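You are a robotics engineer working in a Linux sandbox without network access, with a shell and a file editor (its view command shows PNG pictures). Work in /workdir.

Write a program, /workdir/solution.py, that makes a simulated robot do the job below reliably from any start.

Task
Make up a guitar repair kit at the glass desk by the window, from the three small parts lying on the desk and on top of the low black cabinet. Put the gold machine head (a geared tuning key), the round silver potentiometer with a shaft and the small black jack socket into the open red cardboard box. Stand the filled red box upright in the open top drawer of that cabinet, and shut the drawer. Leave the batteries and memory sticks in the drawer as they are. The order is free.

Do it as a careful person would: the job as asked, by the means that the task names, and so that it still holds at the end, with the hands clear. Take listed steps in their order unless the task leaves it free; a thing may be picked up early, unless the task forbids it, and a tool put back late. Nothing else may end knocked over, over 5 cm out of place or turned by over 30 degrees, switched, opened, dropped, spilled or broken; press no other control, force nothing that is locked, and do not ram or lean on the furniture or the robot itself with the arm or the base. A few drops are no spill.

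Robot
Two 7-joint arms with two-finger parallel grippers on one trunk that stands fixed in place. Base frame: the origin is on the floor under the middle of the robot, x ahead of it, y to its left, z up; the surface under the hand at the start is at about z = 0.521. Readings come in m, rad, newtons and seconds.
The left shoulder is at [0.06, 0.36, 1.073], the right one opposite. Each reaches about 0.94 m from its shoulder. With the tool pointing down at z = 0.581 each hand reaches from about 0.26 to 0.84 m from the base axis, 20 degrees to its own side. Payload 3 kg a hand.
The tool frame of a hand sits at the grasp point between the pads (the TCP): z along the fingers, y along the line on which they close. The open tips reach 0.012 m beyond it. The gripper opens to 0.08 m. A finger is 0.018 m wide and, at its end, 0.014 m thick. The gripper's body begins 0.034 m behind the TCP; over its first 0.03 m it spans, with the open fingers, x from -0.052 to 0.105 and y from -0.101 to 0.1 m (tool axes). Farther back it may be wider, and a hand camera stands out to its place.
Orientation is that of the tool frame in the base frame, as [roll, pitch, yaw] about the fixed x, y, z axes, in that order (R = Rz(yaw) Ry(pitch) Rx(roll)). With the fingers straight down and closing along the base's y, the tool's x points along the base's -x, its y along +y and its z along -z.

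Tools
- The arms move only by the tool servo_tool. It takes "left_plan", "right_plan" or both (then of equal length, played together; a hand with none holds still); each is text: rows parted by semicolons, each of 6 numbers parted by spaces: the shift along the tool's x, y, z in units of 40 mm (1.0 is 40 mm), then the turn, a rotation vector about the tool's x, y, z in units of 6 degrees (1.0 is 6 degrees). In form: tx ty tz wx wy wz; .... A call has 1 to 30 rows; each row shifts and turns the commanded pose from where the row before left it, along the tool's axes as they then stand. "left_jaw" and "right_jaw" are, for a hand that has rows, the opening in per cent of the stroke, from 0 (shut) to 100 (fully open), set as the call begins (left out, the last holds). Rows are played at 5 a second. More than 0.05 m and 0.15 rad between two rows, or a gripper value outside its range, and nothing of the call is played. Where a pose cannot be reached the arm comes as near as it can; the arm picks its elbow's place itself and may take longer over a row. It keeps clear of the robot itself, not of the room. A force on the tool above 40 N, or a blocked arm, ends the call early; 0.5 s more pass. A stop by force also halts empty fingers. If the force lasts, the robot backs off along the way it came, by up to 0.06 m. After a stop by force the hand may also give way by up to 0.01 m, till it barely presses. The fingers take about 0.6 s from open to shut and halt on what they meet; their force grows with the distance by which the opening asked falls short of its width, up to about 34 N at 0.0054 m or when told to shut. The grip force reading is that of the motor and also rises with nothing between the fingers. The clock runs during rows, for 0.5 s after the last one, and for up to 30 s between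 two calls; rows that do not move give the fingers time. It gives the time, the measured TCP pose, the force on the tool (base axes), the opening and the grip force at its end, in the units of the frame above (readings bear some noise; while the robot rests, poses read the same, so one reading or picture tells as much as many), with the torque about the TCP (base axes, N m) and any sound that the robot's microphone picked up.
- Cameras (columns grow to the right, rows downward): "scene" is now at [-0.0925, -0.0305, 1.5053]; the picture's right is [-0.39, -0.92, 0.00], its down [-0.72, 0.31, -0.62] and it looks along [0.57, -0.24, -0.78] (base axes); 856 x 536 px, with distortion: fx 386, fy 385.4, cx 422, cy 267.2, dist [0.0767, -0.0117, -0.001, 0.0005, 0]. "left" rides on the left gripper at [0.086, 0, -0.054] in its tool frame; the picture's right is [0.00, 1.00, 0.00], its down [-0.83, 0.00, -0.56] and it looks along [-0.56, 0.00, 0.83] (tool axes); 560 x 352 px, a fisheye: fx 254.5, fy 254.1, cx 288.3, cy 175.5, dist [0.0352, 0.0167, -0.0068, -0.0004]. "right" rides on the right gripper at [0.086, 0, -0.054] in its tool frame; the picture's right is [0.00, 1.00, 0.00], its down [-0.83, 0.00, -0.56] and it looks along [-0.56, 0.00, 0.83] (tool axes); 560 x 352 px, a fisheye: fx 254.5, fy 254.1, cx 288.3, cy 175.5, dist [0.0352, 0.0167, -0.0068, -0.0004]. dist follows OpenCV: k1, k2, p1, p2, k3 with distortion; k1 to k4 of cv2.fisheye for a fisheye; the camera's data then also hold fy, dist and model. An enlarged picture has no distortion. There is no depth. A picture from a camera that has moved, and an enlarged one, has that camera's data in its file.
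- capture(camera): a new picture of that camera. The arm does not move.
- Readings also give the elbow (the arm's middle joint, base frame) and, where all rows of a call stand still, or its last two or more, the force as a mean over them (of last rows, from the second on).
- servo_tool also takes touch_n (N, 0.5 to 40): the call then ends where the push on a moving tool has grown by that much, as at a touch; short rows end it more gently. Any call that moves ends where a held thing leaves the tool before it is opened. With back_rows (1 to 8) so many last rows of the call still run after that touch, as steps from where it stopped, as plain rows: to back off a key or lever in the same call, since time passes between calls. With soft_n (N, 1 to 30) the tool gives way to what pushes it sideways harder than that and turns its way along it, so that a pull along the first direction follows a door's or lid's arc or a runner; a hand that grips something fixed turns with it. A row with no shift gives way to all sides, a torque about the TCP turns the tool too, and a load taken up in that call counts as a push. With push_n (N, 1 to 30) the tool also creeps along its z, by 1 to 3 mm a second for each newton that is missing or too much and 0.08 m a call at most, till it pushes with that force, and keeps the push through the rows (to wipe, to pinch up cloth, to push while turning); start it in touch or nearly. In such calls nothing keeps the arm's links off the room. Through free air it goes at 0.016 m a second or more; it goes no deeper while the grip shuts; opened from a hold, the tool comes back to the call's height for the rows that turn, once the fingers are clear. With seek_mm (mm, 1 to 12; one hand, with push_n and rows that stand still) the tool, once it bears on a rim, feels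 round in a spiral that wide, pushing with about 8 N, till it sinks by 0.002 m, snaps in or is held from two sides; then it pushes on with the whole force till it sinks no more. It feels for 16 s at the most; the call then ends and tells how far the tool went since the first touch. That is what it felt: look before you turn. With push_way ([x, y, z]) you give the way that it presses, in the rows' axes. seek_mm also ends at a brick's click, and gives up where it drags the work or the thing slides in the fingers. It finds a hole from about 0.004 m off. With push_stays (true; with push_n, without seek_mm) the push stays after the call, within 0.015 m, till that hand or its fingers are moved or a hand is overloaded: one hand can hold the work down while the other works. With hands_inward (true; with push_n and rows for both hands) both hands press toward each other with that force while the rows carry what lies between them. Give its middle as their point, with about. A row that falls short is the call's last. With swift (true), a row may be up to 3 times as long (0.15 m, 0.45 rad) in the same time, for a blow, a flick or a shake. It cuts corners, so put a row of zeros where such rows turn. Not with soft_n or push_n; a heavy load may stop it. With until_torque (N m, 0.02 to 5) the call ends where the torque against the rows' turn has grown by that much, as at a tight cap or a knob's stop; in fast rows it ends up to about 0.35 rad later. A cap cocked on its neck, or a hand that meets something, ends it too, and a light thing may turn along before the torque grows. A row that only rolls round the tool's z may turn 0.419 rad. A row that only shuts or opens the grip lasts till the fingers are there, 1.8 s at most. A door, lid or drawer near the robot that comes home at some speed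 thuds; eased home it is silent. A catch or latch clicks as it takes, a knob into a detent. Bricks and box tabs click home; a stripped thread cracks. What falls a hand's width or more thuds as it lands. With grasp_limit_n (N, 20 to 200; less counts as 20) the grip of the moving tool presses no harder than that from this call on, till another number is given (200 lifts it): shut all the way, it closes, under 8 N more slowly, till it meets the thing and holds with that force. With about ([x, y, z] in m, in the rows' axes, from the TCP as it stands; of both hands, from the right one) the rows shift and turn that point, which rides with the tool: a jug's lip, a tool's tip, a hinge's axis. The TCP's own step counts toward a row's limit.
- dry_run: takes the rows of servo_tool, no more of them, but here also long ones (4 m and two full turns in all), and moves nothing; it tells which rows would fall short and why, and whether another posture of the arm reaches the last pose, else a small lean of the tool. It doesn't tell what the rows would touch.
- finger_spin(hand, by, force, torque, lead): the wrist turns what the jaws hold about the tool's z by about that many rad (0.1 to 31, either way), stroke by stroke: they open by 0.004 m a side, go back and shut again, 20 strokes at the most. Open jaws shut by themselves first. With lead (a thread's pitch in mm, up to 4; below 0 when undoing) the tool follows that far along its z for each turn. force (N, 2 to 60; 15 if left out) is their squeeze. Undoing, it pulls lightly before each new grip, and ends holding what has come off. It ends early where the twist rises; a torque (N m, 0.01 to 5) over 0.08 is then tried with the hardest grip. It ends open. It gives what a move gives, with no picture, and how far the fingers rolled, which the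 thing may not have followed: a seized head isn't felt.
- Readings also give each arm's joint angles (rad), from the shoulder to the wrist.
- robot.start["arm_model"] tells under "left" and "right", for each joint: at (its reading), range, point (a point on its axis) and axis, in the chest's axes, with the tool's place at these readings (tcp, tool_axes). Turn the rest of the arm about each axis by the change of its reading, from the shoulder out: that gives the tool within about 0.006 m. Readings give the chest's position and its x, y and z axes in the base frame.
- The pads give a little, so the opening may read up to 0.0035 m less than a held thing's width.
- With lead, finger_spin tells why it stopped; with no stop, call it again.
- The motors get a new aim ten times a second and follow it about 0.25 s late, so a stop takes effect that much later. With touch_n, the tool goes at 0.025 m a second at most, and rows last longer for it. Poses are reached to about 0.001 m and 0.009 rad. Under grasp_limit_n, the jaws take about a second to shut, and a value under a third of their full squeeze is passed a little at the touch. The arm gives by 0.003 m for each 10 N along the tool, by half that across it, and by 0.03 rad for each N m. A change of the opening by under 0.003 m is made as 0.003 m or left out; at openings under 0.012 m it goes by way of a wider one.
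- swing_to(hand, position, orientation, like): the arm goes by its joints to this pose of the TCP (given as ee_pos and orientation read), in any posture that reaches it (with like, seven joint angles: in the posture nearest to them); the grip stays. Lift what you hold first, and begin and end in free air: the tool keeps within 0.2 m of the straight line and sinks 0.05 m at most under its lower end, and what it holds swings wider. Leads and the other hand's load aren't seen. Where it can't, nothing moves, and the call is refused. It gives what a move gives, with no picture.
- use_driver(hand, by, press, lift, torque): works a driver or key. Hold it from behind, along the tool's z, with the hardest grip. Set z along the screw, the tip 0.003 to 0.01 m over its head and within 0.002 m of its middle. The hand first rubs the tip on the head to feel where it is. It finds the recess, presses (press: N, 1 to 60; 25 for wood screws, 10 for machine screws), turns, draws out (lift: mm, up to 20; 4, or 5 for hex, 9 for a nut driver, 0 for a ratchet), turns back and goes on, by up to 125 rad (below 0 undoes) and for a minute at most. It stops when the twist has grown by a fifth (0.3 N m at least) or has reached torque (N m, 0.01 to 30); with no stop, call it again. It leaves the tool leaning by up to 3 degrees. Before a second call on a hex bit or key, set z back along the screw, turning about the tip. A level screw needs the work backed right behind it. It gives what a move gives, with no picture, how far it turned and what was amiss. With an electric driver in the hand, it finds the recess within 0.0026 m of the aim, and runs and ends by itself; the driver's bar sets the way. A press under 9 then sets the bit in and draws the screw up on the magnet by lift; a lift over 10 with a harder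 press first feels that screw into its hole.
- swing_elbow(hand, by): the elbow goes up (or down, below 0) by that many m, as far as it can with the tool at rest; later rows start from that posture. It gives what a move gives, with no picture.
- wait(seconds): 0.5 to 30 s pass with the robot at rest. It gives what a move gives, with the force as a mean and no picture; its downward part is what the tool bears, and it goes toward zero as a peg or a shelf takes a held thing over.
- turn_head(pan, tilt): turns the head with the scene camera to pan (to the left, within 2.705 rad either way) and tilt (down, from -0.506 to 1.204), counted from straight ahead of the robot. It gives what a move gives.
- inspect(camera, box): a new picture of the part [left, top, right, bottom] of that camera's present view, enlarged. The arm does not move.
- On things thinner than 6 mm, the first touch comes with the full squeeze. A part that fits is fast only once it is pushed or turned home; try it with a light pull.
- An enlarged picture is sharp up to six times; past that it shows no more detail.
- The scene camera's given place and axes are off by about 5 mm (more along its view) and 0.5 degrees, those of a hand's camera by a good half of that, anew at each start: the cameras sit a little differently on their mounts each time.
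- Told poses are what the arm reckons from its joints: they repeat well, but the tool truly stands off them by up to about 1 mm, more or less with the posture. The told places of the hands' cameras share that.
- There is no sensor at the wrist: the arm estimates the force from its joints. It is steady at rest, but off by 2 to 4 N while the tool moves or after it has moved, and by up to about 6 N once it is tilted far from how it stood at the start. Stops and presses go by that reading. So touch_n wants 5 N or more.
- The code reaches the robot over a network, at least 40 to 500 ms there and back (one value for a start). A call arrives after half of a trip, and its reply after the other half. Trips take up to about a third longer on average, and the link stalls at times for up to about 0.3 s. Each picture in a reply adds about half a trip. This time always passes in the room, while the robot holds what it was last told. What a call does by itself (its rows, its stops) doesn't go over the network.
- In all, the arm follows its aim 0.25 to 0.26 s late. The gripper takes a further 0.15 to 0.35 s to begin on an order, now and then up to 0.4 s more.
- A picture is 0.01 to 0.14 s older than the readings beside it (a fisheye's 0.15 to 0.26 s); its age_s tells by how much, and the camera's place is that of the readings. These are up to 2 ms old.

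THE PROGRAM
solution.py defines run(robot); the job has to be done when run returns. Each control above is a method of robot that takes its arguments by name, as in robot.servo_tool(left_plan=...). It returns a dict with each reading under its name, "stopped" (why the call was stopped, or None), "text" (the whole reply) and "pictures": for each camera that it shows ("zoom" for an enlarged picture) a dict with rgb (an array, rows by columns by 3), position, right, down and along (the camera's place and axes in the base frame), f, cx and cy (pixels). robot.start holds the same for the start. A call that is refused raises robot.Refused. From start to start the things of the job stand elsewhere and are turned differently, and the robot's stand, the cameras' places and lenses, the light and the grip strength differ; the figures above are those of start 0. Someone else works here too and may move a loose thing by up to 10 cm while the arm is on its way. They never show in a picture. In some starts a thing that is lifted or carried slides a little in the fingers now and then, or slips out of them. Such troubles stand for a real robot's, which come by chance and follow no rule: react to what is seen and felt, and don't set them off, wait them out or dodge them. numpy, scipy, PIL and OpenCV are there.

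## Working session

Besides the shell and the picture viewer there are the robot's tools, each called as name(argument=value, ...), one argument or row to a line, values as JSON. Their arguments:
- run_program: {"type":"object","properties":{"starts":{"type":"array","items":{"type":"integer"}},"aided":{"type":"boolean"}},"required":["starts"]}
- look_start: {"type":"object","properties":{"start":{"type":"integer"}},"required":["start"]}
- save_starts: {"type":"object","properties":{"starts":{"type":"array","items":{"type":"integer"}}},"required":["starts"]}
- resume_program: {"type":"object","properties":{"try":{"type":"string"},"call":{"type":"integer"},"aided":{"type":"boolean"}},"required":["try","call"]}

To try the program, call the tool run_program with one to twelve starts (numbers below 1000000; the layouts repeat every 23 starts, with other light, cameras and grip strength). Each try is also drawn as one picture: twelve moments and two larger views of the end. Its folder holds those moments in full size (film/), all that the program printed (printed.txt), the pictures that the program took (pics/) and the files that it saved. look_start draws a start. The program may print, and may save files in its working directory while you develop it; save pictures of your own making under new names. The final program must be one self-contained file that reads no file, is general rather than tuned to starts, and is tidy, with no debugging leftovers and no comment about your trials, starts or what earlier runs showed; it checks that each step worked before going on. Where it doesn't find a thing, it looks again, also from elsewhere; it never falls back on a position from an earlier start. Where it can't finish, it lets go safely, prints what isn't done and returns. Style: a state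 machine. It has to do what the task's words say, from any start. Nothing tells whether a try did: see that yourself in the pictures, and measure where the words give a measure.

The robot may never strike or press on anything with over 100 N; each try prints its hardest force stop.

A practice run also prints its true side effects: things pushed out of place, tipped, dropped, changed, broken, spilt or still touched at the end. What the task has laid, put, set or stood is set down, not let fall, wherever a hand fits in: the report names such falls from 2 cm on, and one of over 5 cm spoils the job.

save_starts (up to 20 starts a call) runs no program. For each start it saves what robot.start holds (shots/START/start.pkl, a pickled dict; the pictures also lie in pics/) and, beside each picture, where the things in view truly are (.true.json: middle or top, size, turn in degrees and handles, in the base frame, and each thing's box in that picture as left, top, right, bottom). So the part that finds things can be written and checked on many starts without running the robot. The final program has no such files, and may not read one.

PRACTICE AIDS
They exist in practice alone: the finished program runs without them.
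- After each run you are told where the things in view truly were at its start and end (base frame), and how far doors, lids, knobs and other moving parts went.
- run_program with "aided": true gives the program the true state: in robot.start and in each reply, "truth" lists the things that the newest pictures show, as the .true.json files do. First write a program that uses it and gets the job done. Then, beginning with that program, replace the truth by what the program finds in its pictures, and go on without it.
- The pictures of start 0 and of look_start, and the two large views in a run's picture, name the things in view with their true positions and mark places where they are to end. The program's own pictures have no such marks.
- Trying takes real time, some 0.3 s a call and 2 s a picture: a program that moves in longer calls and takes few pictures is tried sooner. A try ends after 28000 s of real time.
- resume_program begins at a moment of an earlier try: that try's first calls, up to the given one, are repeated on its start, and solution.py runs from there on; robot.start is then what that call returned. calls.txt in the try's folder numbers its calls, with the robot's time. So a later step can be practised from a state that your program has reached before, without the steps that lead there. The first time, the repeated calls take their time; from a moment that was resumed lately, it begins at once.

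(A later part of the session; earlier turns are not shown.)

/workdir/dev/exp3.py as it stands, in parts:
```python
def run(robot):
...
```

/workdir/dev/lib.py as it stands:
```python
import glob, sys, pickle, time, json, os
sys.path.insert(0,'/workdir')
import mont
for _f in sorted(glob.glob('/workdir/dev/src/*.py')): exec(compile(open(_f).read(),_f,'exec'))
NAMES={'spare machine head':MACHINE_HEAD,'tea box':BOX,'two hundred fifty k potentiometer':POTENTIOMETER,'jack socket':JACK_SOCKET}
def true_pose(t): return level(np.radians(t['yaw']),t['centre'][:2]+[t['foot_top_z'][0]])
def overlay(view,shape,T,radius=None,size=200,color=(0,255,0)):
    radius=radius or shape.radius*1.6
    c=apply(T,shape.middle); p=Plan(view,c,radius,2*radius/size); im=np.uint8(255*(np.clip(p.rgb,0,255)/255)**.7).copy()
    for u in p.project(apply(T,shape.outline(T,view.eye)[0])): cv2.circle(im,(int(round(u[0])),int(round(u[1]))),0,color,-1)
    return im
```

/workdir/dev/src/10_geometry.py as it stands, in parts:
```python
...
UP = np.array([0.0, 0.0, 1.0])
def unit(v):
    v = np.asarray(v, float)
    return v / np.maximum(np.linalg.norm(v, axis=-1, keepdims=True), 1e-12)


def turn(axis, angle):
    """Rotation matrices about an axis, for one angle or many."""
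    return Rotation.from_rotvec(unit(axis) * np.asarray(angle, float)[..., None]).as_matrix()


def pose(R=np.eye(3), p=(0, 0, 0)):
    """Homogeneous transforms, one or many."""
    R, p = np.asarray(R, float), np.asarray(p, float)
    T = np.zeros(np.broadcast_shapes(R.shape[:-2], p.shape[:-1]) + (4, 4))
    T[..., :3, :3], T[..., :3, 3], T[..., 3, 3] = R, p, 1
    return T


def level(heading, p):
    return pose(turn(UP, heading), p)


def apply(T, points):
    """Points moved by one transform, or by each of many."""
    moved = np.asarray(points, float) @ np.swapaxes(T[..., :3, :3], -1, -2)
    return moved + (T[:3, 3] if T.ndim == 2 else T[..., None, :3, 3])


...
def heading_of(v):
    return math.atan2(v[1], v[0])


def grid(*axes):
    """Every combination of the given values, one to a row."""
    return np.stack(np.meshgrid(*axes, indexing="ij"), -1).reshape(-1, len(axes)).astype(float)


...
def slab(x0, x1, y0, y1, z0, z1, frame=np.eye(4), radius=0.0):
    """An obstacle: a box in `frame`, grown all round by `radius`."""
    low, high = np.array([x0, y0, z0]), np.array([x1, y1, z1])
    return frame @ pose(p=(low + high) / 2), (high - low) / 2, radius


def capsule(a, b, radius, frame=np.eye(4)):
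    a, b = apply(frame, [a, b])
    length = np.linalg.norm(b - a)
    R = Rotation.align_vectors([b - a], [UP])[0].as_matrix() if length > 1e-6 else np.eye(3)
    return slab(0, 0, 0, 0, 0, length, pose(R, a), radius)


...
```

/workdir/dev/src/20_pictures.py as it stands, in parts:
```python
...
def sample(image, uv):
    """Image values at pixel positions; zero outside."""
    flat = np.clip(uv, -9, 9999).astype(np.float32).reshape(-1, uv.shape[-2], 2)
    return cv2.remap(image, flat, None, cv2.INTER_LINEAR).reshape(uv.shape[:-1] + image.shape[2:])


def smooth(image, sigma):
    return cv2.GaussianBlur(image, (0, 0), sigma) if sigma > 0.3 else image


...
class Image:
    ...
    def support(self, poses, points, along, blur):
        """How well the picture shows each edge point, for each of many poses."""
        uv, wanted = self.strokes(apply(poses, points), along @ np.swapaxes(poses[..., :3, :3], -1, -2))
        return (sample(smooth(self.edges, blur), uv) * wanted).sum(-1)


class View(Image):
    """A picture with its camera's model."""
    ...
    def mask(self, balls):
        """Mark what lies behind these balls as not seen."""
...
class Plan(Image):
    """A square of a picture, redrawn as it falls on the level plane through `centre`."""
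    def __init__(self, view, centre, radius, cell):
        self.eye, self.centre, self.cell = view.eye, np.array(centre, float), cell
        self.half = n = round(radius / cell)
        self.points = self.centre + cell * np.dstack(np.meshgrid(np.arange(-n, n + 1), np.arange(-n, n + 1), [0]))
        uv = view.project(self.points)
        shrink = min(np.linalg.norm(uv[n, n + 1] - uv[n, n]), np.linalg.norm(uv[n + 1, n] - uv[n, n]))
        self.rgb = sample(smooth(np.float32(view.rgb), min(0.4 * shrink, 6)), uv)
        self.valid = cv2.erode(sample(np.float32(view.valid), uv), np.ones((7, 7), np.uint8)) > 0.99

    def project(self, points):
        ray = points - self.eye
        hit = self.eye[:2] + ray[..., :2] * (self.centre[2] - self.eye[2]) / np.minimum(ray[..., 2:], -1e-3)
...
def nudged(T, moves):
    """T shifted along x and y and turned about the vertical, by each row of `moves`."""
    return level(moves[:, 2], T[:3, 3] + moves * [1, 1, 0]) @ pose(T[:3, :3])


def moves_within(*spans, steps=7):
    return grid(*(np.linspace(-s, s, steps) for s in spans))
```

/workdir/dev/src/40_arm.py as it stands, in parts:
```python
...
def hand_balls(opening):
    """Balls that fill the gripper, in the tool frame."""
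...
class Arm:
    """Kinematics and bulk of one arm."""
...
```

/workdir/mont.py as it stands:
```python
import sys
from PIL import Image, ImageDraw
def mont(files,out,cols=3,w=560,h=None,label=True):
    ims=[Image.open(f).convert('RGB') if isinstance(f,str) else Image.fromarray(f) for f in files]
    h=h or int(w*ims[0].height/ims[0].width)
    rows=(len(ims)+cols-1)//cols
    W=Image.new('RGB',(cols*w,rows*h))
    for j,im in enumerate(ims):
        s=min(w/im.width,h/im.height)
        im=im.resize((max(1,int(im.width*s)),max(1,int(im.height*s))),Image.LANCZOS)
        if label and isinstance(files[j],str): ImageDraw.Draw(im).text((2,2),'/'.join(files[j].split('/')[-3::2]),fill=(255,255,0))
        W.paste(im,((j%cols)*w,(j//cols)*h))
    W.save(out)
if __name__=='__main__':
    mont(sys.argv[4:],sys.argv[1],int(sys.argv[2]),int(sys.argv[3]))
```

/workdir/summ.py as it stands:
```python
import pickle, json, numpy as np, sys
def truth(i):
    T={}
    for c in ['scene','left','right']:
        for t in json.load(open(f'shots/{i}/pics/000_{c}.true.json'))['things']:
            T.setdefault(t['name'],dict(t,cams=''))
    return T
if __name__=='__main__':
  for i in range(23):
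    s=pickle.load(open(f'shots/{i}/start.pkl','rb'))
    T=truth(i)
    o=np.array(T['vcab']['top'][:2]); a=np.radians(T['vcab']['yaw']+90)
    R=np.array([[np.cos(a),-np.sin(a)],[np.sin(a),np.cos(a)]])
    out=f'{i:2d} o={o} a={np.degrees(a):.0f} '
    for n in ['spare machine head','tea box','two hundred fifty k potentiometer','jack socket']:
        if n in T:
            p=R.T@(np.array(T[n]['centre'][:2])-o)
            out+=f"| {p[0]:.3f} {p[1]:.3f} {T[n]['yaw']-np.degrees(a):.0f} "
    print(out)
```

View /workdir/start0/pics/000_scene.png

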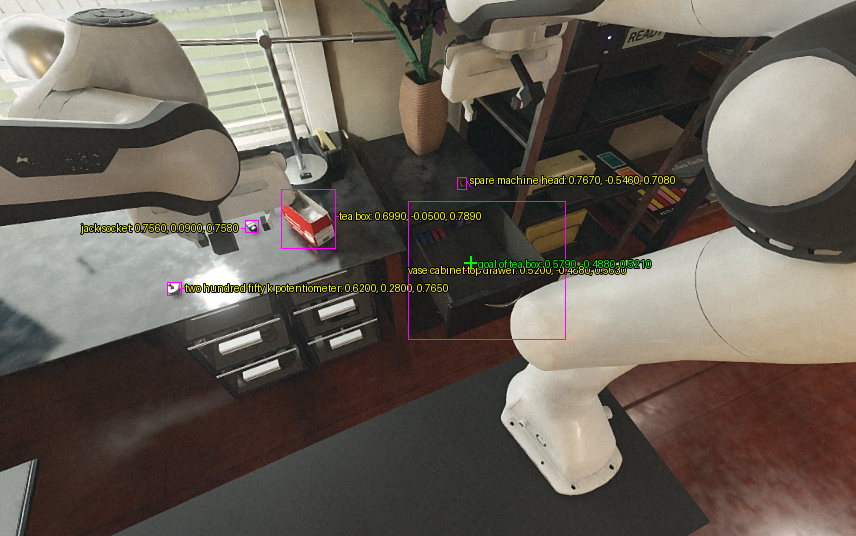

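```bash
cd /workdir; python summ.py; python - <<'E'
import pickle,numpy as np,json
s=pickle.load(open('shots/0/start.pkl','rb'))
print([k for k in s]); 
for k,v in s['arm_model']['left'].items(): print(k,np.round(v,3).tolist() if not isinstance(v,str) else v)
print({k:v for k,v in s['pictures']['scene'].items() if k!='rgb'})
for i in range(23):
    s=pickle.load(open(f'shots/{i}/start.pkl','rb'))
    print(i,np.round(s['left_ee_pos'],2),np.round(s['right_ee_pos'],2),s['head pan, tilt'],np.round(s['pictures']['scene']['position'],3), s['chest position'])
print(json.load(open('shots/0/pics/000_scene.true.json'))['things'])
E
cat runs/006_start18/printed.txt | cut -c1-220 | tail -50
```

```text
 0 o=[ 0.579 -0.488] a=0 | 0.188 -0.058 86 | 0.120 0.438 -157 | 0.041 0.768 68 | 0.177 0.578 -72 
 1 o=[ 0.579 -0.388] a=0 | 0.193 -0.122 -148 | 0.169 0.480 -52 | 0.127 0.654 41 | 0.087 0.709 126 
 2 o=[ 0.729 -0.338] a=0 | 0.149 0.081 -10 | 0.107 0.427 -50 | 0.150 0.704 67 | 0.120 0.600 162 
 3 o=[ 0.579 -0.438] a=0 | 0.215 0.007 180 | 0.131 0.329 -107 | -0.001 0.785 89 | 0.256 0.769 144 
 4 o=[ 0.579 -0.388] a=0 | 0.200 0.041 -7 | 0.011 0.595 155 | 0.195 0.531 85 | 0.118 0.677 -39 
 5 o=[ 0.579 -0.488] a=0 | 0.317 -0.158 130 | -0.014 0.443 91 | 0.133 0.648 123 | 0.258 0.608 -78 
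 6 o=[ 0.579 -0.538] a=0 | 0.255 -0.096 160 | 0.047 0.346 127 | -0.024 0.758 -64 | 0.193 0.624 -166 
 7 o=[ 0.679 -0.388] a=0 | 0.229 -0.001 136 | 0.019 0.505 -47 | 0.092 0.707 57 | 0.021 0.657 -153 
 8 o=[ 0.679 -0.388] a=0 | 0.239 0.077 13 | 0.140 0.414 -174 | 0.108 0.585 -44 | 0.270 0.672 -156 
 9 o=[ 0.579 -0.388] a=0 | 0.320 0.153 154 | 0.157 0.570 -140 | 0.041 0.645 -162 | 0.275 0.678 -75 
10 o=[ 0.579 -0.388] a=0 | 0.268 -0.131 -43 | 0.158 0.402 50 | 0.088 0.569 -70 | 0.233 0.665 74 
11 o=[ 0.679 -0.388] a=0 | 0.244 -0.108 20 | 0.141 0.539 44 | 0.030 0.734 -24 | 0.212 0.659 87 
12 o=[ 0.579 -0.438] a=0 | 0.328 0.029 -24 | 0.022 0.376 -161 | 0.054 0.666 172 | 0.310 0.731 -155 
13 o=[ 0.579 -0.388] a=0 | 0.104 -0.028 -70 | 0.143 0.382 -96 | 0.205 0.615 95 | 0.014 0.659 -112 
14 o=[ 0.629 -0.438] a=0 | 0.150 0.087 167 | 0.167 0.404 164 | -0.013 0.752 78 | 0.305 0.701 23 
15 o=[ 0.579 -0.488] a=0 | 0.314 -0.041 -37 | 0.228 0.556 -146 | 0.076 0.668 174 | 0.199 0.720 -56 
16 o=[0.719 0.1  ] a=45 | 0.244 -0.064 -210 | 0.024 0.286 129 | 0.065 0.621 -146 | 0.209 0.594 20 
17 o=[ 0.579 -0.388] a=0 | 0.298 0.117 171 | 0.026 0.402 18 | 0.263 0.582 92 | 0.287 0.658 -26 
18 o=[ 0.579 -0.388] a=0 | 0.180 0.078 26 | 0.042 0.441 -4 | 0.018 0.680 -99 | 0.150 0.606 -55 
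19 o=[ 0.729 -0.238] a=0 | 0.137 -0.081 -151 | 0.096 0.333 127 | 0.242 0.592 87 | 0.192 0.560 122 
20 o=[ 0.629 -0.438] a=0 | 0.251 0.148 -69 | 0.042 0.288 -7 | 0.146 0.697 98 | 0.109 0.743 -96 
21 o=[ 0.629 -0.538] a=0 | 0.191 0.029 -60 | 0.087 0.301 -177 | 0.116 0.600 122 | 0.216 0.585 -141 
22 o=[0.472 0.559] a=45 | 0.309 -0.016 20 | 0.130 0.284 -166 | 0.066 0.745 -212 
['stopped', 'text', 'clock', 'left_ee_pos', 'left_orientation', 'left_contact_force', 'left_torque', 'left_grip_width', 'left_grip_force', 'left_joint angles', 'left_elbow', 'right_ee_pos', 'right_orientation', 'right_contact_force', 'right_torque', 'right_grip_width', 'right_grip_force', 'right_joint angles', 'right_elbow', 'chest position', 'chest axes', 'head pan, tilt', 'pictures', 'arm_model']
at [0.558, -0.28, 0.14, 2.379, 0.045, 1.041, 0.671]
range [[-2.862, 2.862], [-1.728, 1.728], [-2.862, 2.862], [0.105, 3.037], [-2.862, 2.862], [-0.576, 3.124], [-3.648, 2.077]]
point [[0.06, 0.36, 0.0], [0.06, 0.36, 0.0], [-0.014, 0.406, 0.304], [0.046, 0.355, 0.326], [0.336, 0.12, 0.203], [0.336, 0.12, 0.203], [0.405, 0.066, 0.096]]
axis [[0.0, 0.0, -1.0], [0.53, 0.848, 0.0], [0.234, -0.146, -0.961], [0.638, 0.769, 0.039], [-0.676, 0.536, 0.506], [0.621, 0.784, 0.0], [0.0, -0.0, 1.0]]
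jaw 21.250000000000004 [0.6566, 0.0505, 0.8115] F [0.4, 1.1, 2.5] w 0.0168 0.0 None []
   truth [([0.627, 0.052, 0.789], -3.0, 0, [0.75, 0.828], None), ([0.656, 0.051, 0.768], -94.0, 0, [0.753, 0.783], None)]
jaw 100 [0.6557, 0.0511, 0.9195] F [-0.3, -0.8, -1.3] w 0.08 0.1 None []
at [0.7312, 0.2196, 0.7672] F [1.7, -1.1, 1.5] w 0.056 0.1 None []
jaw 0 [0.7311, 0.2198, 0.7671] F [0.6, -1.2, 1.0] w 0.0172 27.9 None []
lifted [0.7319, 0.2193, 0.8906] F [0.9, -0.3, 0.0] w 0.0172 28.0 None []
   truth [([0.729, 0.217, 0.882], -55.0, 0, [0.873, 0.89], None)]
   truth [([0.585, 0.052, 0.88], -4.0, 0, [0.872, 0.888], None)]
short left [0.58608526 0.05544148 0.799     ] 0.04380342984122884 stopped in row 8 (left hand): the force on the tool changed by as much as was asked; the commanded pose now lies on the row's line, as far along as the to
down [0.586, 0.0549, 0.8428] F [0.5, -0.1, 0.9] w 0.0172 27.9 stopped in row 8 (left hand): the force on the tool changed by as much as was asked; the commanded pose now lies on the row's line, as far along as the tool g
   truth [([0.627, 0.052, 0.789], -3.0, 0, [0.75, 0.828], None), ([0.586, 0.052, 0.834], -4.0, 0, [0.826, 0.842], None)]
jaw 36.5 [0.5859, 0.055, 0.8429] F [1.1, 0.0, 0.6] w 0.0291 0.1 None []
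   truth [([0.627, 0.052, 0.789], -3.0, 0, [0.75, 0.828], None), ([0.586, 0.052, 0.761], -4.0, 0, [0.753, 0.769], None)]
jaw 100 [0.587, 0.0553, 0.92] F [-0.2, 0.3, 0.2] w 0.08 0.0 None []
at [0.7546, -0.2992, 0.7251] F [-0.7, 0.6, -0.8] w 0.056 0.1 None []
jaw 0 [0.7545, -0.299, 0.7251] F [-0.7, 0.2, -0.9] w 0.005 28.5 None []
lifted [0.7533, -0.2999, 0.8899] F [0.1, -0.8, -1.2] w 0.005 28.0 None []
   truth [([0.758, -0.311, 0.873], 26.0, 0, [0.855, 0.891], None)]
   truth [([0.632, 0.051, 0.873], 86.0, 0, [0.855, 0.891], None)]
short right [0.621 0.053 0.799] 0.004813522618623409 stopped in row 12 (right hand): the force on the tool changed by as much as was asked; the commanded pose now lies on the row's line, as far along as the tool got
down [0.6207, 0.0532, 0.8038] F [-1.4, -0.1, -0.1] w 0.005 28.0 stopped in row 12 (right hand): the force on the tool changed by as much as was asked; the commanded pose now lies on the row's line, as far along as the to
   truth [([0.633, 0.051, 0.787], 86.0, 1, [0.768, 0.805], None), ([0.627, 0.052, 0.789], -3.0, 0, [0.75, 0.828], None)]
jaw 21.250000000000004 [0.6208, 0.053, 0.8038] F [-1.5, -0.1, -0.4] w 0.017 0.1 None []
   truth [([0.633, 0.051, 0.778], 84.0, 23, [0.753, 0.803], None), ([0.627, 0.052, 0.789], -3.0, 0, [0.75, 0.828], None)]
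jaw 100 [0.6212, 0.0532, 0.9198] F [0.0, -0.3, -0.1] w 0.08 0.1 None []
around [0.6207, 0.0532, 0.8025] F [-2.1, -1.2, 0.9] w 0.08 0.1 None []
jaw 0 [0.6213, 0.0532, 0.802] F [-2.2, -1.4, 0.9] w 0.0643 25.1 None []
lifted [0.6203, 0.0525, 0.8398] F [-1.0, -0.6, -2.9] w 0.0643 25.5 None []
   truth [([0.626, 0.052, 0.827], -4.0, 0, [0.788, 0.866], None)]
   truth [([0.505, -0.389, 0.827], 0.0, 0, [0.788, 0.867], None)]
short right [np.float64(0.49899999999999994), np.float64(-0.388), np.float64(0.5660000000000001)] 0.0071630998876184935 stopped in row 5 (right hand): the force on the tool changed by as much as was asked; the commanded 
down [0.4999, -0.3877, 0.5731] F [0.4, -0.9, -1.9] w 0.0643 25.4 stopped in row 5 (right hand): the force on the tool changed by as much as was asked; the commanded pose now lies on the row's line, as far along as the to
   truth [([0.505, -0.389, 0.56], 0.0, 0, [0.521, 0.599], None)]
jaw 100 [0.4989, -0.3876, 0.5735] F [0.9, -0.7, -0.1] w 0.08 0.1 None []
   truth [([0.51, -0.389, 0.549], 88.0, 23, [0.524, 0.574], None), ([0.504, -0.389, 0.56], 0.0, 0, [0.521, 0.599], None), ([0.463, -0.391, 0.532], -1.0, 0, [0.524, 0.54], None), ([0.52, -0.388, 0.563], None, None, None, 
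behind [0.3293, -0.2976, 0.6479] F [-1.6, -0.9, 0.7] w 0.0 0.0 None []
push [0.4082, -0.2976, 0.6474] F [-7.0, -0.9, -0.7] w 0.0 0.1 None []
   truth [([0.573, -0.388, 0.563], None, None, None, 0.247)]
push [0.4654, -0.2973, 0.6486] F [-5.2, -1.2, -1.6] w 0.0 0.2 None []
   truth [([0.632, -0.388, 0.563], None, None, None, 0.1887)]
push [0.5218, -0.2992, 0.6484] F [-5.2, 0.7, 0.4] w 0.0 0.0 None []
   truth [([0.689, -0.388, 0.563], None, None, None, 0.1317)]
push [0.5756, -0.2981, 0.6482] F [-6.7, -2.2, 0.3] w 0.0 0.5 None []
   truth [([0.744, -0.388, 0.563], None, None, None, 0.0765)]
push [0.6341, -0.298, 0.6483] F [-4.0, 1.2, -0.7] w 0.0 0.0 None []
   truth [([0.802, -0.388, 0.563], None, None, None, 0.0179)]
short right [np.float64(0.665), np.float64(-0.29800000000000004), 0.648] 0.01300038460969522 stopped in row 10 (right hand): the force on the tool changed by as much as was asked; the commanded pose now lies on the row's
push [0.652, -0.2979, 0.648] F [-3.4, -0.6, 0.6] w 0.0 0.0 stopped in row 10 (right hand): the force on the tool changed by as much as was asked; the commanded pose now lies on the row's line, as far along as the tool go
   truth [([0.81, -0.389, 0.549], 88.0, 23, [0.524, 0.574], None), ([0.804, -0.389, 0.56], 0.0, 0, [0.521, 0.599], None), ([0.763, -0.391, 0.532], -1.0, 0, [0.524, 0.54], None), ([0.82, -0.388, 0.563], None, None, None, 
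   truth [([0.81, -0.389, 0.549], 88.0, 23, [0.524, 0.574], None), ([0.804, -0.389, 0.56], 0.0, 0, [0.521, 0.599], None), ([0.763, -0.391, 0.532], -1.0, 0, [0.524, 0.54], None), ([0.82, -0.388, 0.563], None, None, None, Traceback (most recent call last):
  File "<stdin>", line 4, in <module>
    return _wrapfunc(a, 'round', decimals=decimals, out=out)
    return _wrapit(obj, method, *args, **kwds)
    result = getattr(arr, method)(*args, **kwds)
numpy._core._exceptions._UFuncOutputCastingError: Cannot cast ufunc 'multiply' output from dtype('float64') to dtype('bool') with casting rule 'same_kind'
```

```bash
cd /workdir; grep -n "def edge_field" -A12 dev/shapes0.py; python - <<'E'
import pickle,numpy as np,json
s=pickle.load(open('shots/0/start.pkl','rb'))
print({k:v for k,v in s['pictures']['scene'].items() if k!='rgb'})
for i in range(0,23,2):
    s=pickle.load(open(f'shots/{i}/start.pkl','rb'))
    print(i,np.round(s['left_ee_pos'],2),np.round(s['right_ee_pos'],2),s['head pan, tilt'],np.round(s['pictures']['scene']['position'],3))
for t in json.load(open('shots/0/pics/000_scene.true.json'))['things']: print(t)
T,log=pickle.load(open('runs/006_start18/log.pkl','rb'))
import mont
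print([(l[0],l[1]) for l in log])
mont.mont([log[-1][2]['rgb'],log[-2][2]['rgb'],log[-3][2]['rgb'],log[4][2]['rgb']],'pics/m.png',2,560,352)
E
```

```text
50:def edge_field(rgb, sigma=1.0, floor=2.0):
51-    im = cv2.GaussianBlur(rgb.astype(np.float32), (0, 0), sigma)
52-    gx, gy = cv2.Sobel(im, -1, 1, 0, scale=0.125), cv2.Sobel(im, -1, 0, 1, scale=0.125)
53-    xx, yy, xy = (gx * gx).mean(2), (gy * gy).mean(2), (gx * gy).mean(2)
54-    power = xx + yy
55-    norm = cv2.dilate(power, np.ones((5, 5), np.uint8)) + floor ** 2
56-    return np.dstack([(xx - yy) / norm, 2 * xy / norm])
57-
58-def sample(field, uv):
59-    uv = uv.astype(np.float32).reshape(-1, uv.shape[-2], 2) if uv.ndim > 2 else uv.astype(np.float32)[None]
60-    return cv2.remap(field, uv, None, cv2.INTER_LINEAR)
61-
62-def image_edges(view, P, D):
{'position': array([-0.0925, -0.0305,  1.5053]), 'right': array([-0.3925, -0.9198,  0.    ]), 'down': array([-0.7205,  0.3074, -0.6216]), 'along': array([ 0.5717, -0.244 , -0.7833]), 'f': 386.0, 'cx': 422.0, 'cy': 267.2, 'fy': 385.4, 'dist': array([ 0.0767, -0.0117, -0.001 ,  0.0005,  0.    ]), 'model': 'radial', 'age_s': 0.035}
0 [0.41 0.07 1.07] [ 0.46 -0.41  1.14] [-0.403, 0.901] [-0.092 -0.03   1.505]
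2 [0.6  0.23 1.12] [ 0.56 -0.28  1.15] [-0.033, 0.894] [-0.086 -0.003  1.506]
4 [0.58 0.12 1.09] [ 0.48 -0.32  1.09] [-0.051, 1.045] [-0.096 -0.004  1.495]
6 [ 0.41 -0.03  1.05] [ 0.41 -0.45  1.1 ] [-0.262, 0.836] [-0.086 -0.021  1.51 ]
8 [0.51 0.18 1.12] [ 0.54 -0.35  1.08] [-0.051, 0.869] [-0.085 -0.004  1.508]
10 [0.68 0.14 1.09] [ 0.49 -0.32  1.15] [-0.056, 0.976] [-0.091 -0.004  1.5  ]
12 [0.64 0.04 1.11] [ 0.52 -0.47  1.13] [-0.122, 0.979] [-0.092 -0.009  1.499]
14 [0.41 0.04 1.09] [ 0.46 -0.29  1.09] [0.045, 0.934] [-0.088  0.003  1.503]
16 [0.39 0.4  1.08] [0.54 0.04 1.13] [0.288, 0.808] [-0.085  0.024  1.513]
18 [0.33 0.05 1.13] [ 0.52 -0.33  1.14] [0.002, 0.997] [-0.092  0.     1.498]
20 [0.61 0.14 1.05] [ 0.5  -0.33  1.05] [-0.033, 1.044] [-0.095 -0.002  1.495]
22 [0.41 0.53 1.13] [0.58 0.04 1.04] [1.199, 0.923] [-0.136  0.071  1.504]
{'name': 'spare machine head', 'centre': [0.767, -0.546, 0.708], 'size': [0.018, 0.043, 0.036], 'yaw': 86.0, 'tilt': 0, 'foot_top_z': [0.69, 0.726], 'box': [457, 177, 466, 189]}
{'name': 'tea box', 'centre': [0.699, -0.05, 0.789], 'size': [0.14, 0.066, 0.078], 'yaw': -157.0, 'tilt': 0, 'foot_top_z': [0.75, 0.828], 'box': [281, 189, 335, 248]}
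{'name': 'two hundred fifty k potentiometer', 'centre': [0.62, 0.28, 0.765], 'size': [0.024, 0.029, 0.03], 'yaw': 68.0, 'tilt': 0, 'foot_top_z': [0.75, 0.78], 'box': [167, 282, 181, 295]}
{'name': 'jack socket', 'centre': [0.756, 0.09, 0.758], 'size': [0.018, 0.032, 0.016], 'yaw': -72.0, 'tilt': 0, 'foot_top_z': [0.75, 0.766], 'box': [245, 220, 258, 232]}
{'name': 'vcab', 'top': [0.579, -0.488, 0.521], 'size': [0.299, 0.378], 'yaw': -90.0}
{'name': 'vase cabinet top drawer', 'centre': [0.52, -0.488, 0.563], 'handles': [[0.342, -0.478, 0.625]], 'moves': 'slides', 'axis': [-1.0, 0.0, 0.0], 'now': 0.3, 'shut_open': [0.0, 0.328], 'box': [408, 201, 565, 339]}
[('held', 'zoom'), ('in', 'left'), ('after', 'zoom'), ('held', 'zoom'), ('in', 'left'), ('after', 'zoom'), ('held', 'zoom'), ('in', 'right'), ('after', 'zoom'), ('box', 'right'), ('drawer', 'right'), ('shut', 'right')]
```

View /workdir/pics/m.png

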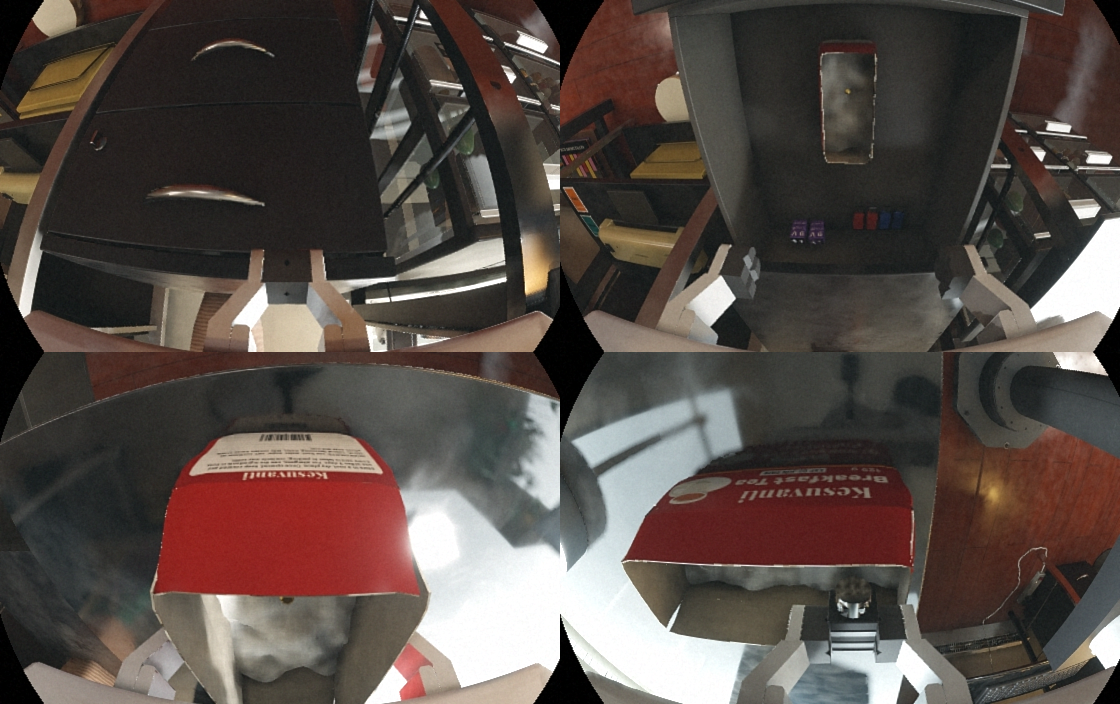

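```bash
cd /workdir/dev; cat > src/50_room.py <<'E'
# ---------------------------------------------------------------- the room

# Room frame: on the floor under the middle of the cabinet's front edge, x toward the window, y to the left.
DESK_Z, CABINET_Z, DRAWER_Z, FRONT_Z = 0.750, 0.690, 0.521, 0.666
DESK_TOP = (-0.133, 0.452, 0.224, 1.185)
CABINET_TOP = (0.0, 0.441, -0.179, 0.179)
ROOM_EDGES = np.array([[[x0, y0, z], [x1, y1, z]] for x0, y0, x1, y1, z in (
    (0, -0.179, 0, 0.179, CABINET_Z), (0, 0.179, 0.44, 0.179, CABINET_Z), (0, -0.179, 0.40, -0.179, CABINET_Z),
    (0.441, 0.04, 0.441, 0.179, CABINET_Z), (-0.133, 0.224, 0.35, 0.224, DESK_Z), (0.452, 0.5, 0.452, 1.1, DESK_Z),
    (-0.133, 0.224, -0.133, 0.66, DESK_Z), (-0.133, 0.66, -0.133, 1.1, DESK_Z),
    (-0.2, 0.156, -0.01, 0.156, 0.648), (-0.2, -0.156, -0.01, -0.156, 0.648))])
FRONT_EDGES = np.array([[[x, -0.17, FRONT_Z], [x, 0.17, FRONT_Z]] for x in (0.002, 0.02)]
                       + [[[0.002, y, 0.5], [0.002, y, FRONT_Z]] for y in (-0.174, 0.174)])


def dotted(lines):
    """Points along straight lines, and the direction at each."""
    runs = [np.linspace(a, b, round(np.linalg.norm(b - a) / 0.008)) for a, b in lines]
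    return np.vstack(runs), np.vstack([np.tile(unit(run[-1] - run[0]), (len(run), 1)) for run in runs])


class Room:
    """Where the furniture stands, and how far the drawer is open."""

    def __init__(self, views):
        self.frame, self.lead = self.register(views)
        self.refine(views, 0.02)
        self.opening = self.measure_drawer(views)

    @staticmethod
    def register(views):
        """The room frame whose level edges fit the views best, and by how much it beats all others."""
        cell, radius, fields = 0.005, 1.6, {}
        for z in set(ROOM_EDGES[:, 0, 2]):
            plans = [Plan(view, [0, 0, z], radius, cell) for view in views]
            fields[z] = smooth(np.float32(sum(plan.edges for plan in plans) * min(1, 3 / len(views))), 1.0)
        points, n = plans[0].points * [1, 1, 0], plans[0].half
        guesses = []
        for heading in np.radians(np.arange(-180, 180, 1.5)):
            spin = cv2.getRotationMatrix2D((n, n), math.degrees(heading), 1)
            facing = np.float32([math.cos(2 * heading), math.sin(2 * heading)])
            turned = {z: cv2.warpAffine(field @ facing, spin, points.shape[:2]) for z, field in fields.items()}
            score = np.where(points[..., 0] > 0, 0, np.float32(-9))
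            for a, b in ROOM_EDGES:
                size = np.maximum(1, np.abs(b - a)[:2] / cell).astype(int)
                line = cv2.blur(turned[a[2]], tuple(size)) * (1 if size[1] > size[0] else -1)
                score += np.roll(np.minimum(line, 0.6), -np.round((a + b)[1::-1] / 2 / cell).astype(int), (0, 1))
            best = np.unravel_index(score.argmax(), score.shape)
            guesses.append((score[best], level(heading, turn(UP, heading) @ points[best])))
        score, frame = max(guesses, key=lambda guess: guess[0])
        return frame, score - max(s for s, T in guesses if np.abs(T - frame).max() > 0.08)

    def refine(self, views, span):
        points, along = dotted(ROOM_EDGES)
        for scale, blur in ((1, 2.0), (0.4, 1.2), (0.15, 0.8)):
            poses = nudged(self.frame, scale * moves_within(span, span, 1.5 * span))
            self.frame = poses[sum(view.support(poses, points, along, blur).sum(1) for view in views).argmax()]

    def measure_drawer(self, views):
        openings = np.arange(-0.01, 0.36, 0.002)
        poses = self.frame @ pose(p=openings[:, None] * [-1, 0, 0])
        return openings[sum(view.support(poses, *dotted(FRONT_EDGES), 0.8).sum(1) for view in views).argmax()]

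    def local(self, points):
        return apply(np.linalg.inv(self.frame), points)

    def surfaces(self):
        """Bounds and height of every surface on which a thing may lie."""
        return [(DESK_TOP, DESK_Z), (CABINET_TOP, CABINET_Z), ((0.02 - self.opening, 0.0, -0.149, 0.149), DRAWER_Z)]

    def inset(self, points, bounds):
        """How far the points lie inside a surface's bounds."""
        x, y = np.moveaxis(self.local(points)[..., :2], -1, 0)
        return np.min([x - bounds[0], bounds[1] - x, y - bounds[2], bounds[3] - y], 0)

    def tiles(self):
        """Spots whose surroundings cover the surfaces between them."""
        spots = [grid(*(low + (np.arange(n) + 0.5) * (high - low) / n for low, high in (bounds[:2], bounds[2:])
                        for n in [math.ceil((high - low) / (2 * TILE))]), [z]) for bounds, z in self.surfaces()]
        return apply(self.frame, np.vstack(spots))

    def fixtures(self):
        """What stands on and beside the surfaces: lamp, tape dispenser, vase, shelf, wall, screen."""
        F = self.frame
        return [slab(0.22, 0.28, 0.372, 0.432, 0.7, 0.755, F, 0.045), capsule([0.25, 0.402, 0.78], [0.25, 0.402, 1.13], 0.015, F),
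                capsule([0.25, 0.09, 1.095], [0.25, 0.75, 1.16], 0.018, F), capsule([0.25, 0.78, 1.15], [0.25, 0.84, 1.15], 0.07, F),
                slab(0.25, 0.42, 0.27, 0.34, 0.7, 0.84, F), capsule([0.335, -0.03, 0.7], [0.335, -0.03, 1.0], 0.075, F),
                capsule([0.335, -0.03, 1.13], [0.335, -0.03, 1.3], 0.13, F),
                slab(0.028, 0.066, -0.277, -0.236, 0, 1.6, F), slab(0.028, 0.5, -1.2, -0.236, 0, 0.815, F),
                slab(0.028, 0.5, -1.2, -0.27, 0, 1.6, F), slab(0.46, 1.0, -2, 2, 0, 2.5, F), slab(-0.6, 0.5, 1.3, 2.0, 0, 1.5, F)]

    def furniture(self):
        F = self.frame
        return [slab(*DESK_TOP, 0, DESK_Z, F), slab(*CABINET_TOP, 0, CABINET_Z, F), slab(-0.9, 0.46, 1.05, 2.0, 0, 0.77, F)]

    def drawer(self, opening=None):
        """Front, handle, walls and floor of the drawer."""
        F = self.frame @ pose(p=[-(self.opening if opening is None else opening), 0, 0])
        return [slab(0.002, 0.02, -0.174, 0.174, 0.498, FRONT_Z, F), slab(-0.025, 0.002, -0.05, 0.07, 0.615, 0.635, F),
                slab(0.02, 0.4, 0.149, 0.162, 0.5, 0.648, F), slab(0.02, 0.4, -0.162, -0.149, 0.5, 0.648, F),
                slab(0.02, 0.4, -0.15, 0.15, 0.5, DRAWER_Z, F), slab(0.28, 0.4, -0.15, 0.15, 0.5, DRAWER_Z + 0.025, F)]


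TILE = 0.125
E
python - <<'E'
import re
p='/workdir/dev/src/20_pictures.py'; s=open(p).read()
old="""        shrink = min(np.linalg.norm(uv[n, n + 1] - uv[n, n]), np.linalg.norm(uv[n + 1, n] - uv[n, n]))
        self.rgb = sample(smooth(np.float32(view.rgb), min(0.4 * shrink, 6)), uv)
        self.valid = cv2.erode(sample(np.float32(view.valid), uv), np.ones((7, 7), np.uint8)) > 0.99
"""
new="""        self.valid = cv2.erode(sample(np.float32(view.valid), uv), np.ones((7, 7), np.uint8)) > 0.99
        pixels = np.minimum(*(np.linalg.norm(step, axis=2) for step in np.gradient(uv, axis=(0, 1))))[self.valid]
        self.rgb = sample(smooth(np.float32(view.rgb), min(0.4 * np.median(pixels), 6) if pixels.size else 0), uv)
"""
assert old in s; open(p,'w').write(s.replace(old,new))
E
cat > t12.py <<'E'
from lib import *
os.chdir('..'); from summ import truth
def room(i):
    t=truth(i)['vcab']; return level(np.radians(t['yaw']+90),t['top'][:2]+[0])@pose(p=[.084,0,0])
def start_views(i):
    s=pickle.load(open(f'shots/{i}/start.pkl','rb'))
    balls=np.vstack([Arm(h,s).balls(np.array(s[h+'_joint angles']),hand_balls(.08)) for h in ('left','right')])
    return s,[View(p).mask(balls) for p in s['pictures'].values()]
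if __name__=='__main__':
  for i in range(23):
    s,views=start_views(i); t=time.time(); r=Room(views); E=np.linalg.inv(room(i))@r.frame
    print(i,round(r.lead,2),(E[:2,3]*1000).round(),round(np.degrees(heading_of(E[:,0])),2),round(r.opening,3),round(time.time()-t,1),[round(v.valid.mean(),2) for v in views],flush=True)
E
python t12.py
```

```text
0 1.89 [-1.  5.] -0.17 0.3 6.4 [np.float64(0.71), np.float64(0.92), np.float64(0.91)]
1 2.73 [-1.  1.] -0.14 0.3 6.8 [np.float64(0.74), np.float64(0.92), np.float64(0.92)]
2 2.16 [-5.  3.] 0.32 0.294 6.6 [np.float64(0.91), np.float64(0.92), np.float64(0.91)]
3 2.18 [-1.  7.] -0.23 0.298 7.1 [np.float64(0.79), np.float64(0.91), np.float64(0.91)]
4 2.4 [-3.  1.] 0.06 0.3 7.0 [np.float64(0.87), np.float64(0.91), np.float64(0.92)]
5 2.61 [-5.  2.] -0.09 0.296 6.6 [np.float64(0.67), np.float64(0.91), np.float64(0.92)]
6 1.69 [-7.  0.] -0.66 0.296 6.3 [np.float64(0.68), np.float64(0.92), np.float64(0.92)]
7 2.06 [-1.  2.] -0.4 0.302 6.9 [np.float64(0.71), np.float64(0.91), np.float64(0.91)]
8 1.86 [-1. -3.] -0.09 0.294 4.9 [np.float64(0.81), np.float64(0.91), np.float64(0.91)]
9 2.79 [-2.  1.] -0.09 -0.006 4.9 [np.float64(0.86), np.float64(0.91), np.float64(0.92)]
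10 2.62 [-1. -0.] -0.06 0.296 5.1 [np.float64(0.9), np.float64(0.91), np.float64(0.91)]
11 1.76 [-1.  2.] 0.0 0.296 5.0 [np.float64(0.75), np.float64(0.91), np.float64(0.92)]
12 2.21 [-3.  1.] 0.32 -0.01 4.7 [np.float64(0.88), np.float64(0.91), np.float64(0.92)]
13 2.76 [ 4. -1.] 0.23 0.306 4.5 [np.float64(0.81), np.float64(0.91), np.float64(0.91)]
14 1.55 [6. 0.] 0.32 0.3 4.5 [np.float64(0.71), np.float64(0.91), np.float64(0.91)]
15 2.54 [-2.  3.] -0.09 0.3 4.4 [np.float64(0.73), np.float64(0.91), np.float64(0.91)]
16 1.92 [1. 1.] 0.03 0.298 4.5 [np.float64(0.71), np.float64(0.91), np.float64(0.91)]
17 2.52 [8. 7.] 0.74 0.296 4.1 [np.float64(0.82), np.float64(0.91), np.float64(0.91)]
18 2.18 [-1.  2.] 0.0 0.298 4.1 [np.float64(0.86), np.float64(0.91), np.float64(0.91)]
19 1.78 [-1.  7.] 0.37 0.3 4.1 [np.float64(0.72), np.float64(0.91), np.float64(0.92)]
20 1.84 [3. 3.] 0.32 0.302 4.3 [np.float64(0.8), np.float64(0.91), np.float64(0.91)]
21 1.98 [-5.  4.] -0.26 0.29 4.1 [np.float64(0.66), np.float64(0.91), np.float64(0.91)]
22 0.73 [0. 0.] -0.29 -0.006 4.1 [np.float64(0.82), np.float64(0.91), np.float64(0.9)]
```

```bash
cd /workdir/dev; python - <<'E'
p='/workdir/dev/src/50_room.py'; s=open(p).read()
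old=s[s.index("FRONT_EDGES ="):s.index("\n\ndef dotted")]
new='''DRAWER_EDGES = np.array([[[x, -0.17, FRONT_Z], [x, 0.17, FRONT_Z]] for x in (0.002, 0.02)]
                        + [[[0.002, y, 0.5], [0.002, y, FRONT_Z]] for y in (-0.174, 0.174)]
                        + [[[0.02, y, 0.648], [0.36, y, 0.648]] for y in (-0.156, 0.156)])
TILE = 0.125
'''
s=s.replace(old,new).replace("\n\nTILE = 0.125\n","\n",1) if False else s.replace(old,new)
s=s[:s.rindex("\n\nTILE = 0.125")]
old=s[s.index("        openings = np.arange"):s.index("    def local")]
new='''        points, along = dotted(DRAWER_EDGES)
        openings = np.arange(0, 0.36, 0.002)[:, None]
        poses = self.frame @ pose(p=openings * [-1, 0, 0])
        support = sum(view.support(poses, points, along, 0.8) for view in views) - 0.04 * len(views)
        return float(openings[(support * (points[:, 0] - openings < 0.003)).sum(1).argmax(), 0])

'''
s=s.replace(old,new); open(p,'w').write(s)
E
tail -12 src/50_room.py; python t12.py | cut -d' ' -f1-8 | cut -c1-40
```

```text
                slab(0.028, 0.5, -1.2, -0.27, 0, 1.6, F), slab(0.46, 1.0, -2, 2, 0, 2.5, F), slab(-0.6, 0.5, 1.3, 2.0, 0, 1.5, F)]

    def furniture(self):
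        F = self.frame
        return [slab(*DESK_TOP, 0, DESK_Z, F), slab(*CABINET_TOP, 0, CABINET_Z, F), slab(-0.9, 0.46, 1.05, 2.0, 0, 0.77, F)]

    def drawer(self, opening=None):
        """Front, handle, walls and floor of the drawer."""
        F = self.frame @ pose(p=[-(self.opening if opening is None else opening), 0, 0])
        return [slab(0.002, 0.02, -0.174, 0.174, 0.498, FRONT_Z, F), slab(-0.025, 0.002, -0.05, 0.07, 0.615, 0.635, F),
                slab(0.02, 0.4, 0.149, 0.162, 0.5, 0.648, F), slab(0.02, 0.4, -0.162, -0.149, 0.5, 0.648, F),
                slab(0.02, 0.4, -0.15, 0.15, 0.5, DRAWER_Z, F), slab(0.28, 0.4, -0.15, 0.15, 0.5, DRAWER_Z + 0.025, F)]
0 1.89 [-1.  5.] -0.17 0.298 4.8
1 2.73 [-1.  1.] -0.14 0.3 4.8
2 2.16 [-5.  3.] 0.32 0.294 4.9
3 2.18 [-1.  7.] -0.23 0.298 4.8
4 2.4 [-3.  1.] 0.06 0.3 4.8
5 2.61 [-5.  2.] -0.09 0.296 4.6
6 1.69 [-7.  0.] -0.66 0.296 5.1
7 2.06 [-1.  2.] -0.4 0.302 5.3
8 1.86 [-1. -3.] -0.09 0.294 5.7 [np.flo
9 2.79 [-2.  1.] -0.09 0.298 5.5
10 2.62 [-1. -0.] -0.06 0.296 5.6 [np.fl
11 1.76 [-1.  2.] 0.0 0.296 5.4
12 2.21 [-3.  1.] 0.32 0.308 5.2
13 2.76 [ 4. -1.] 0.23 0.296 5.1
14 1.55 [6. 0.] 0.32 0.3 5.6 [np.float64
15 2.54 [-2.  3.] -0.09 0.3 5.6
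16 1.92 [1. 1.] 0.03 0.298 5.7 [np.float
17 2.52 [8. 7.] 0.74 0.296 5.6 [np.float
18 2.18 [-1.  2.] 0.0 0.298 5.5
19 1.78 [-1.  7.] 0.37 0.3 5.1
20 1.84 [3. 3.] 0.32 0.302 5.7 [np.float
21 1.98 [-5.  4.] -0.26 0.29 7.6
22 0.73 [0. 0.] -0.29 0.3 7.1 [np.float6
```

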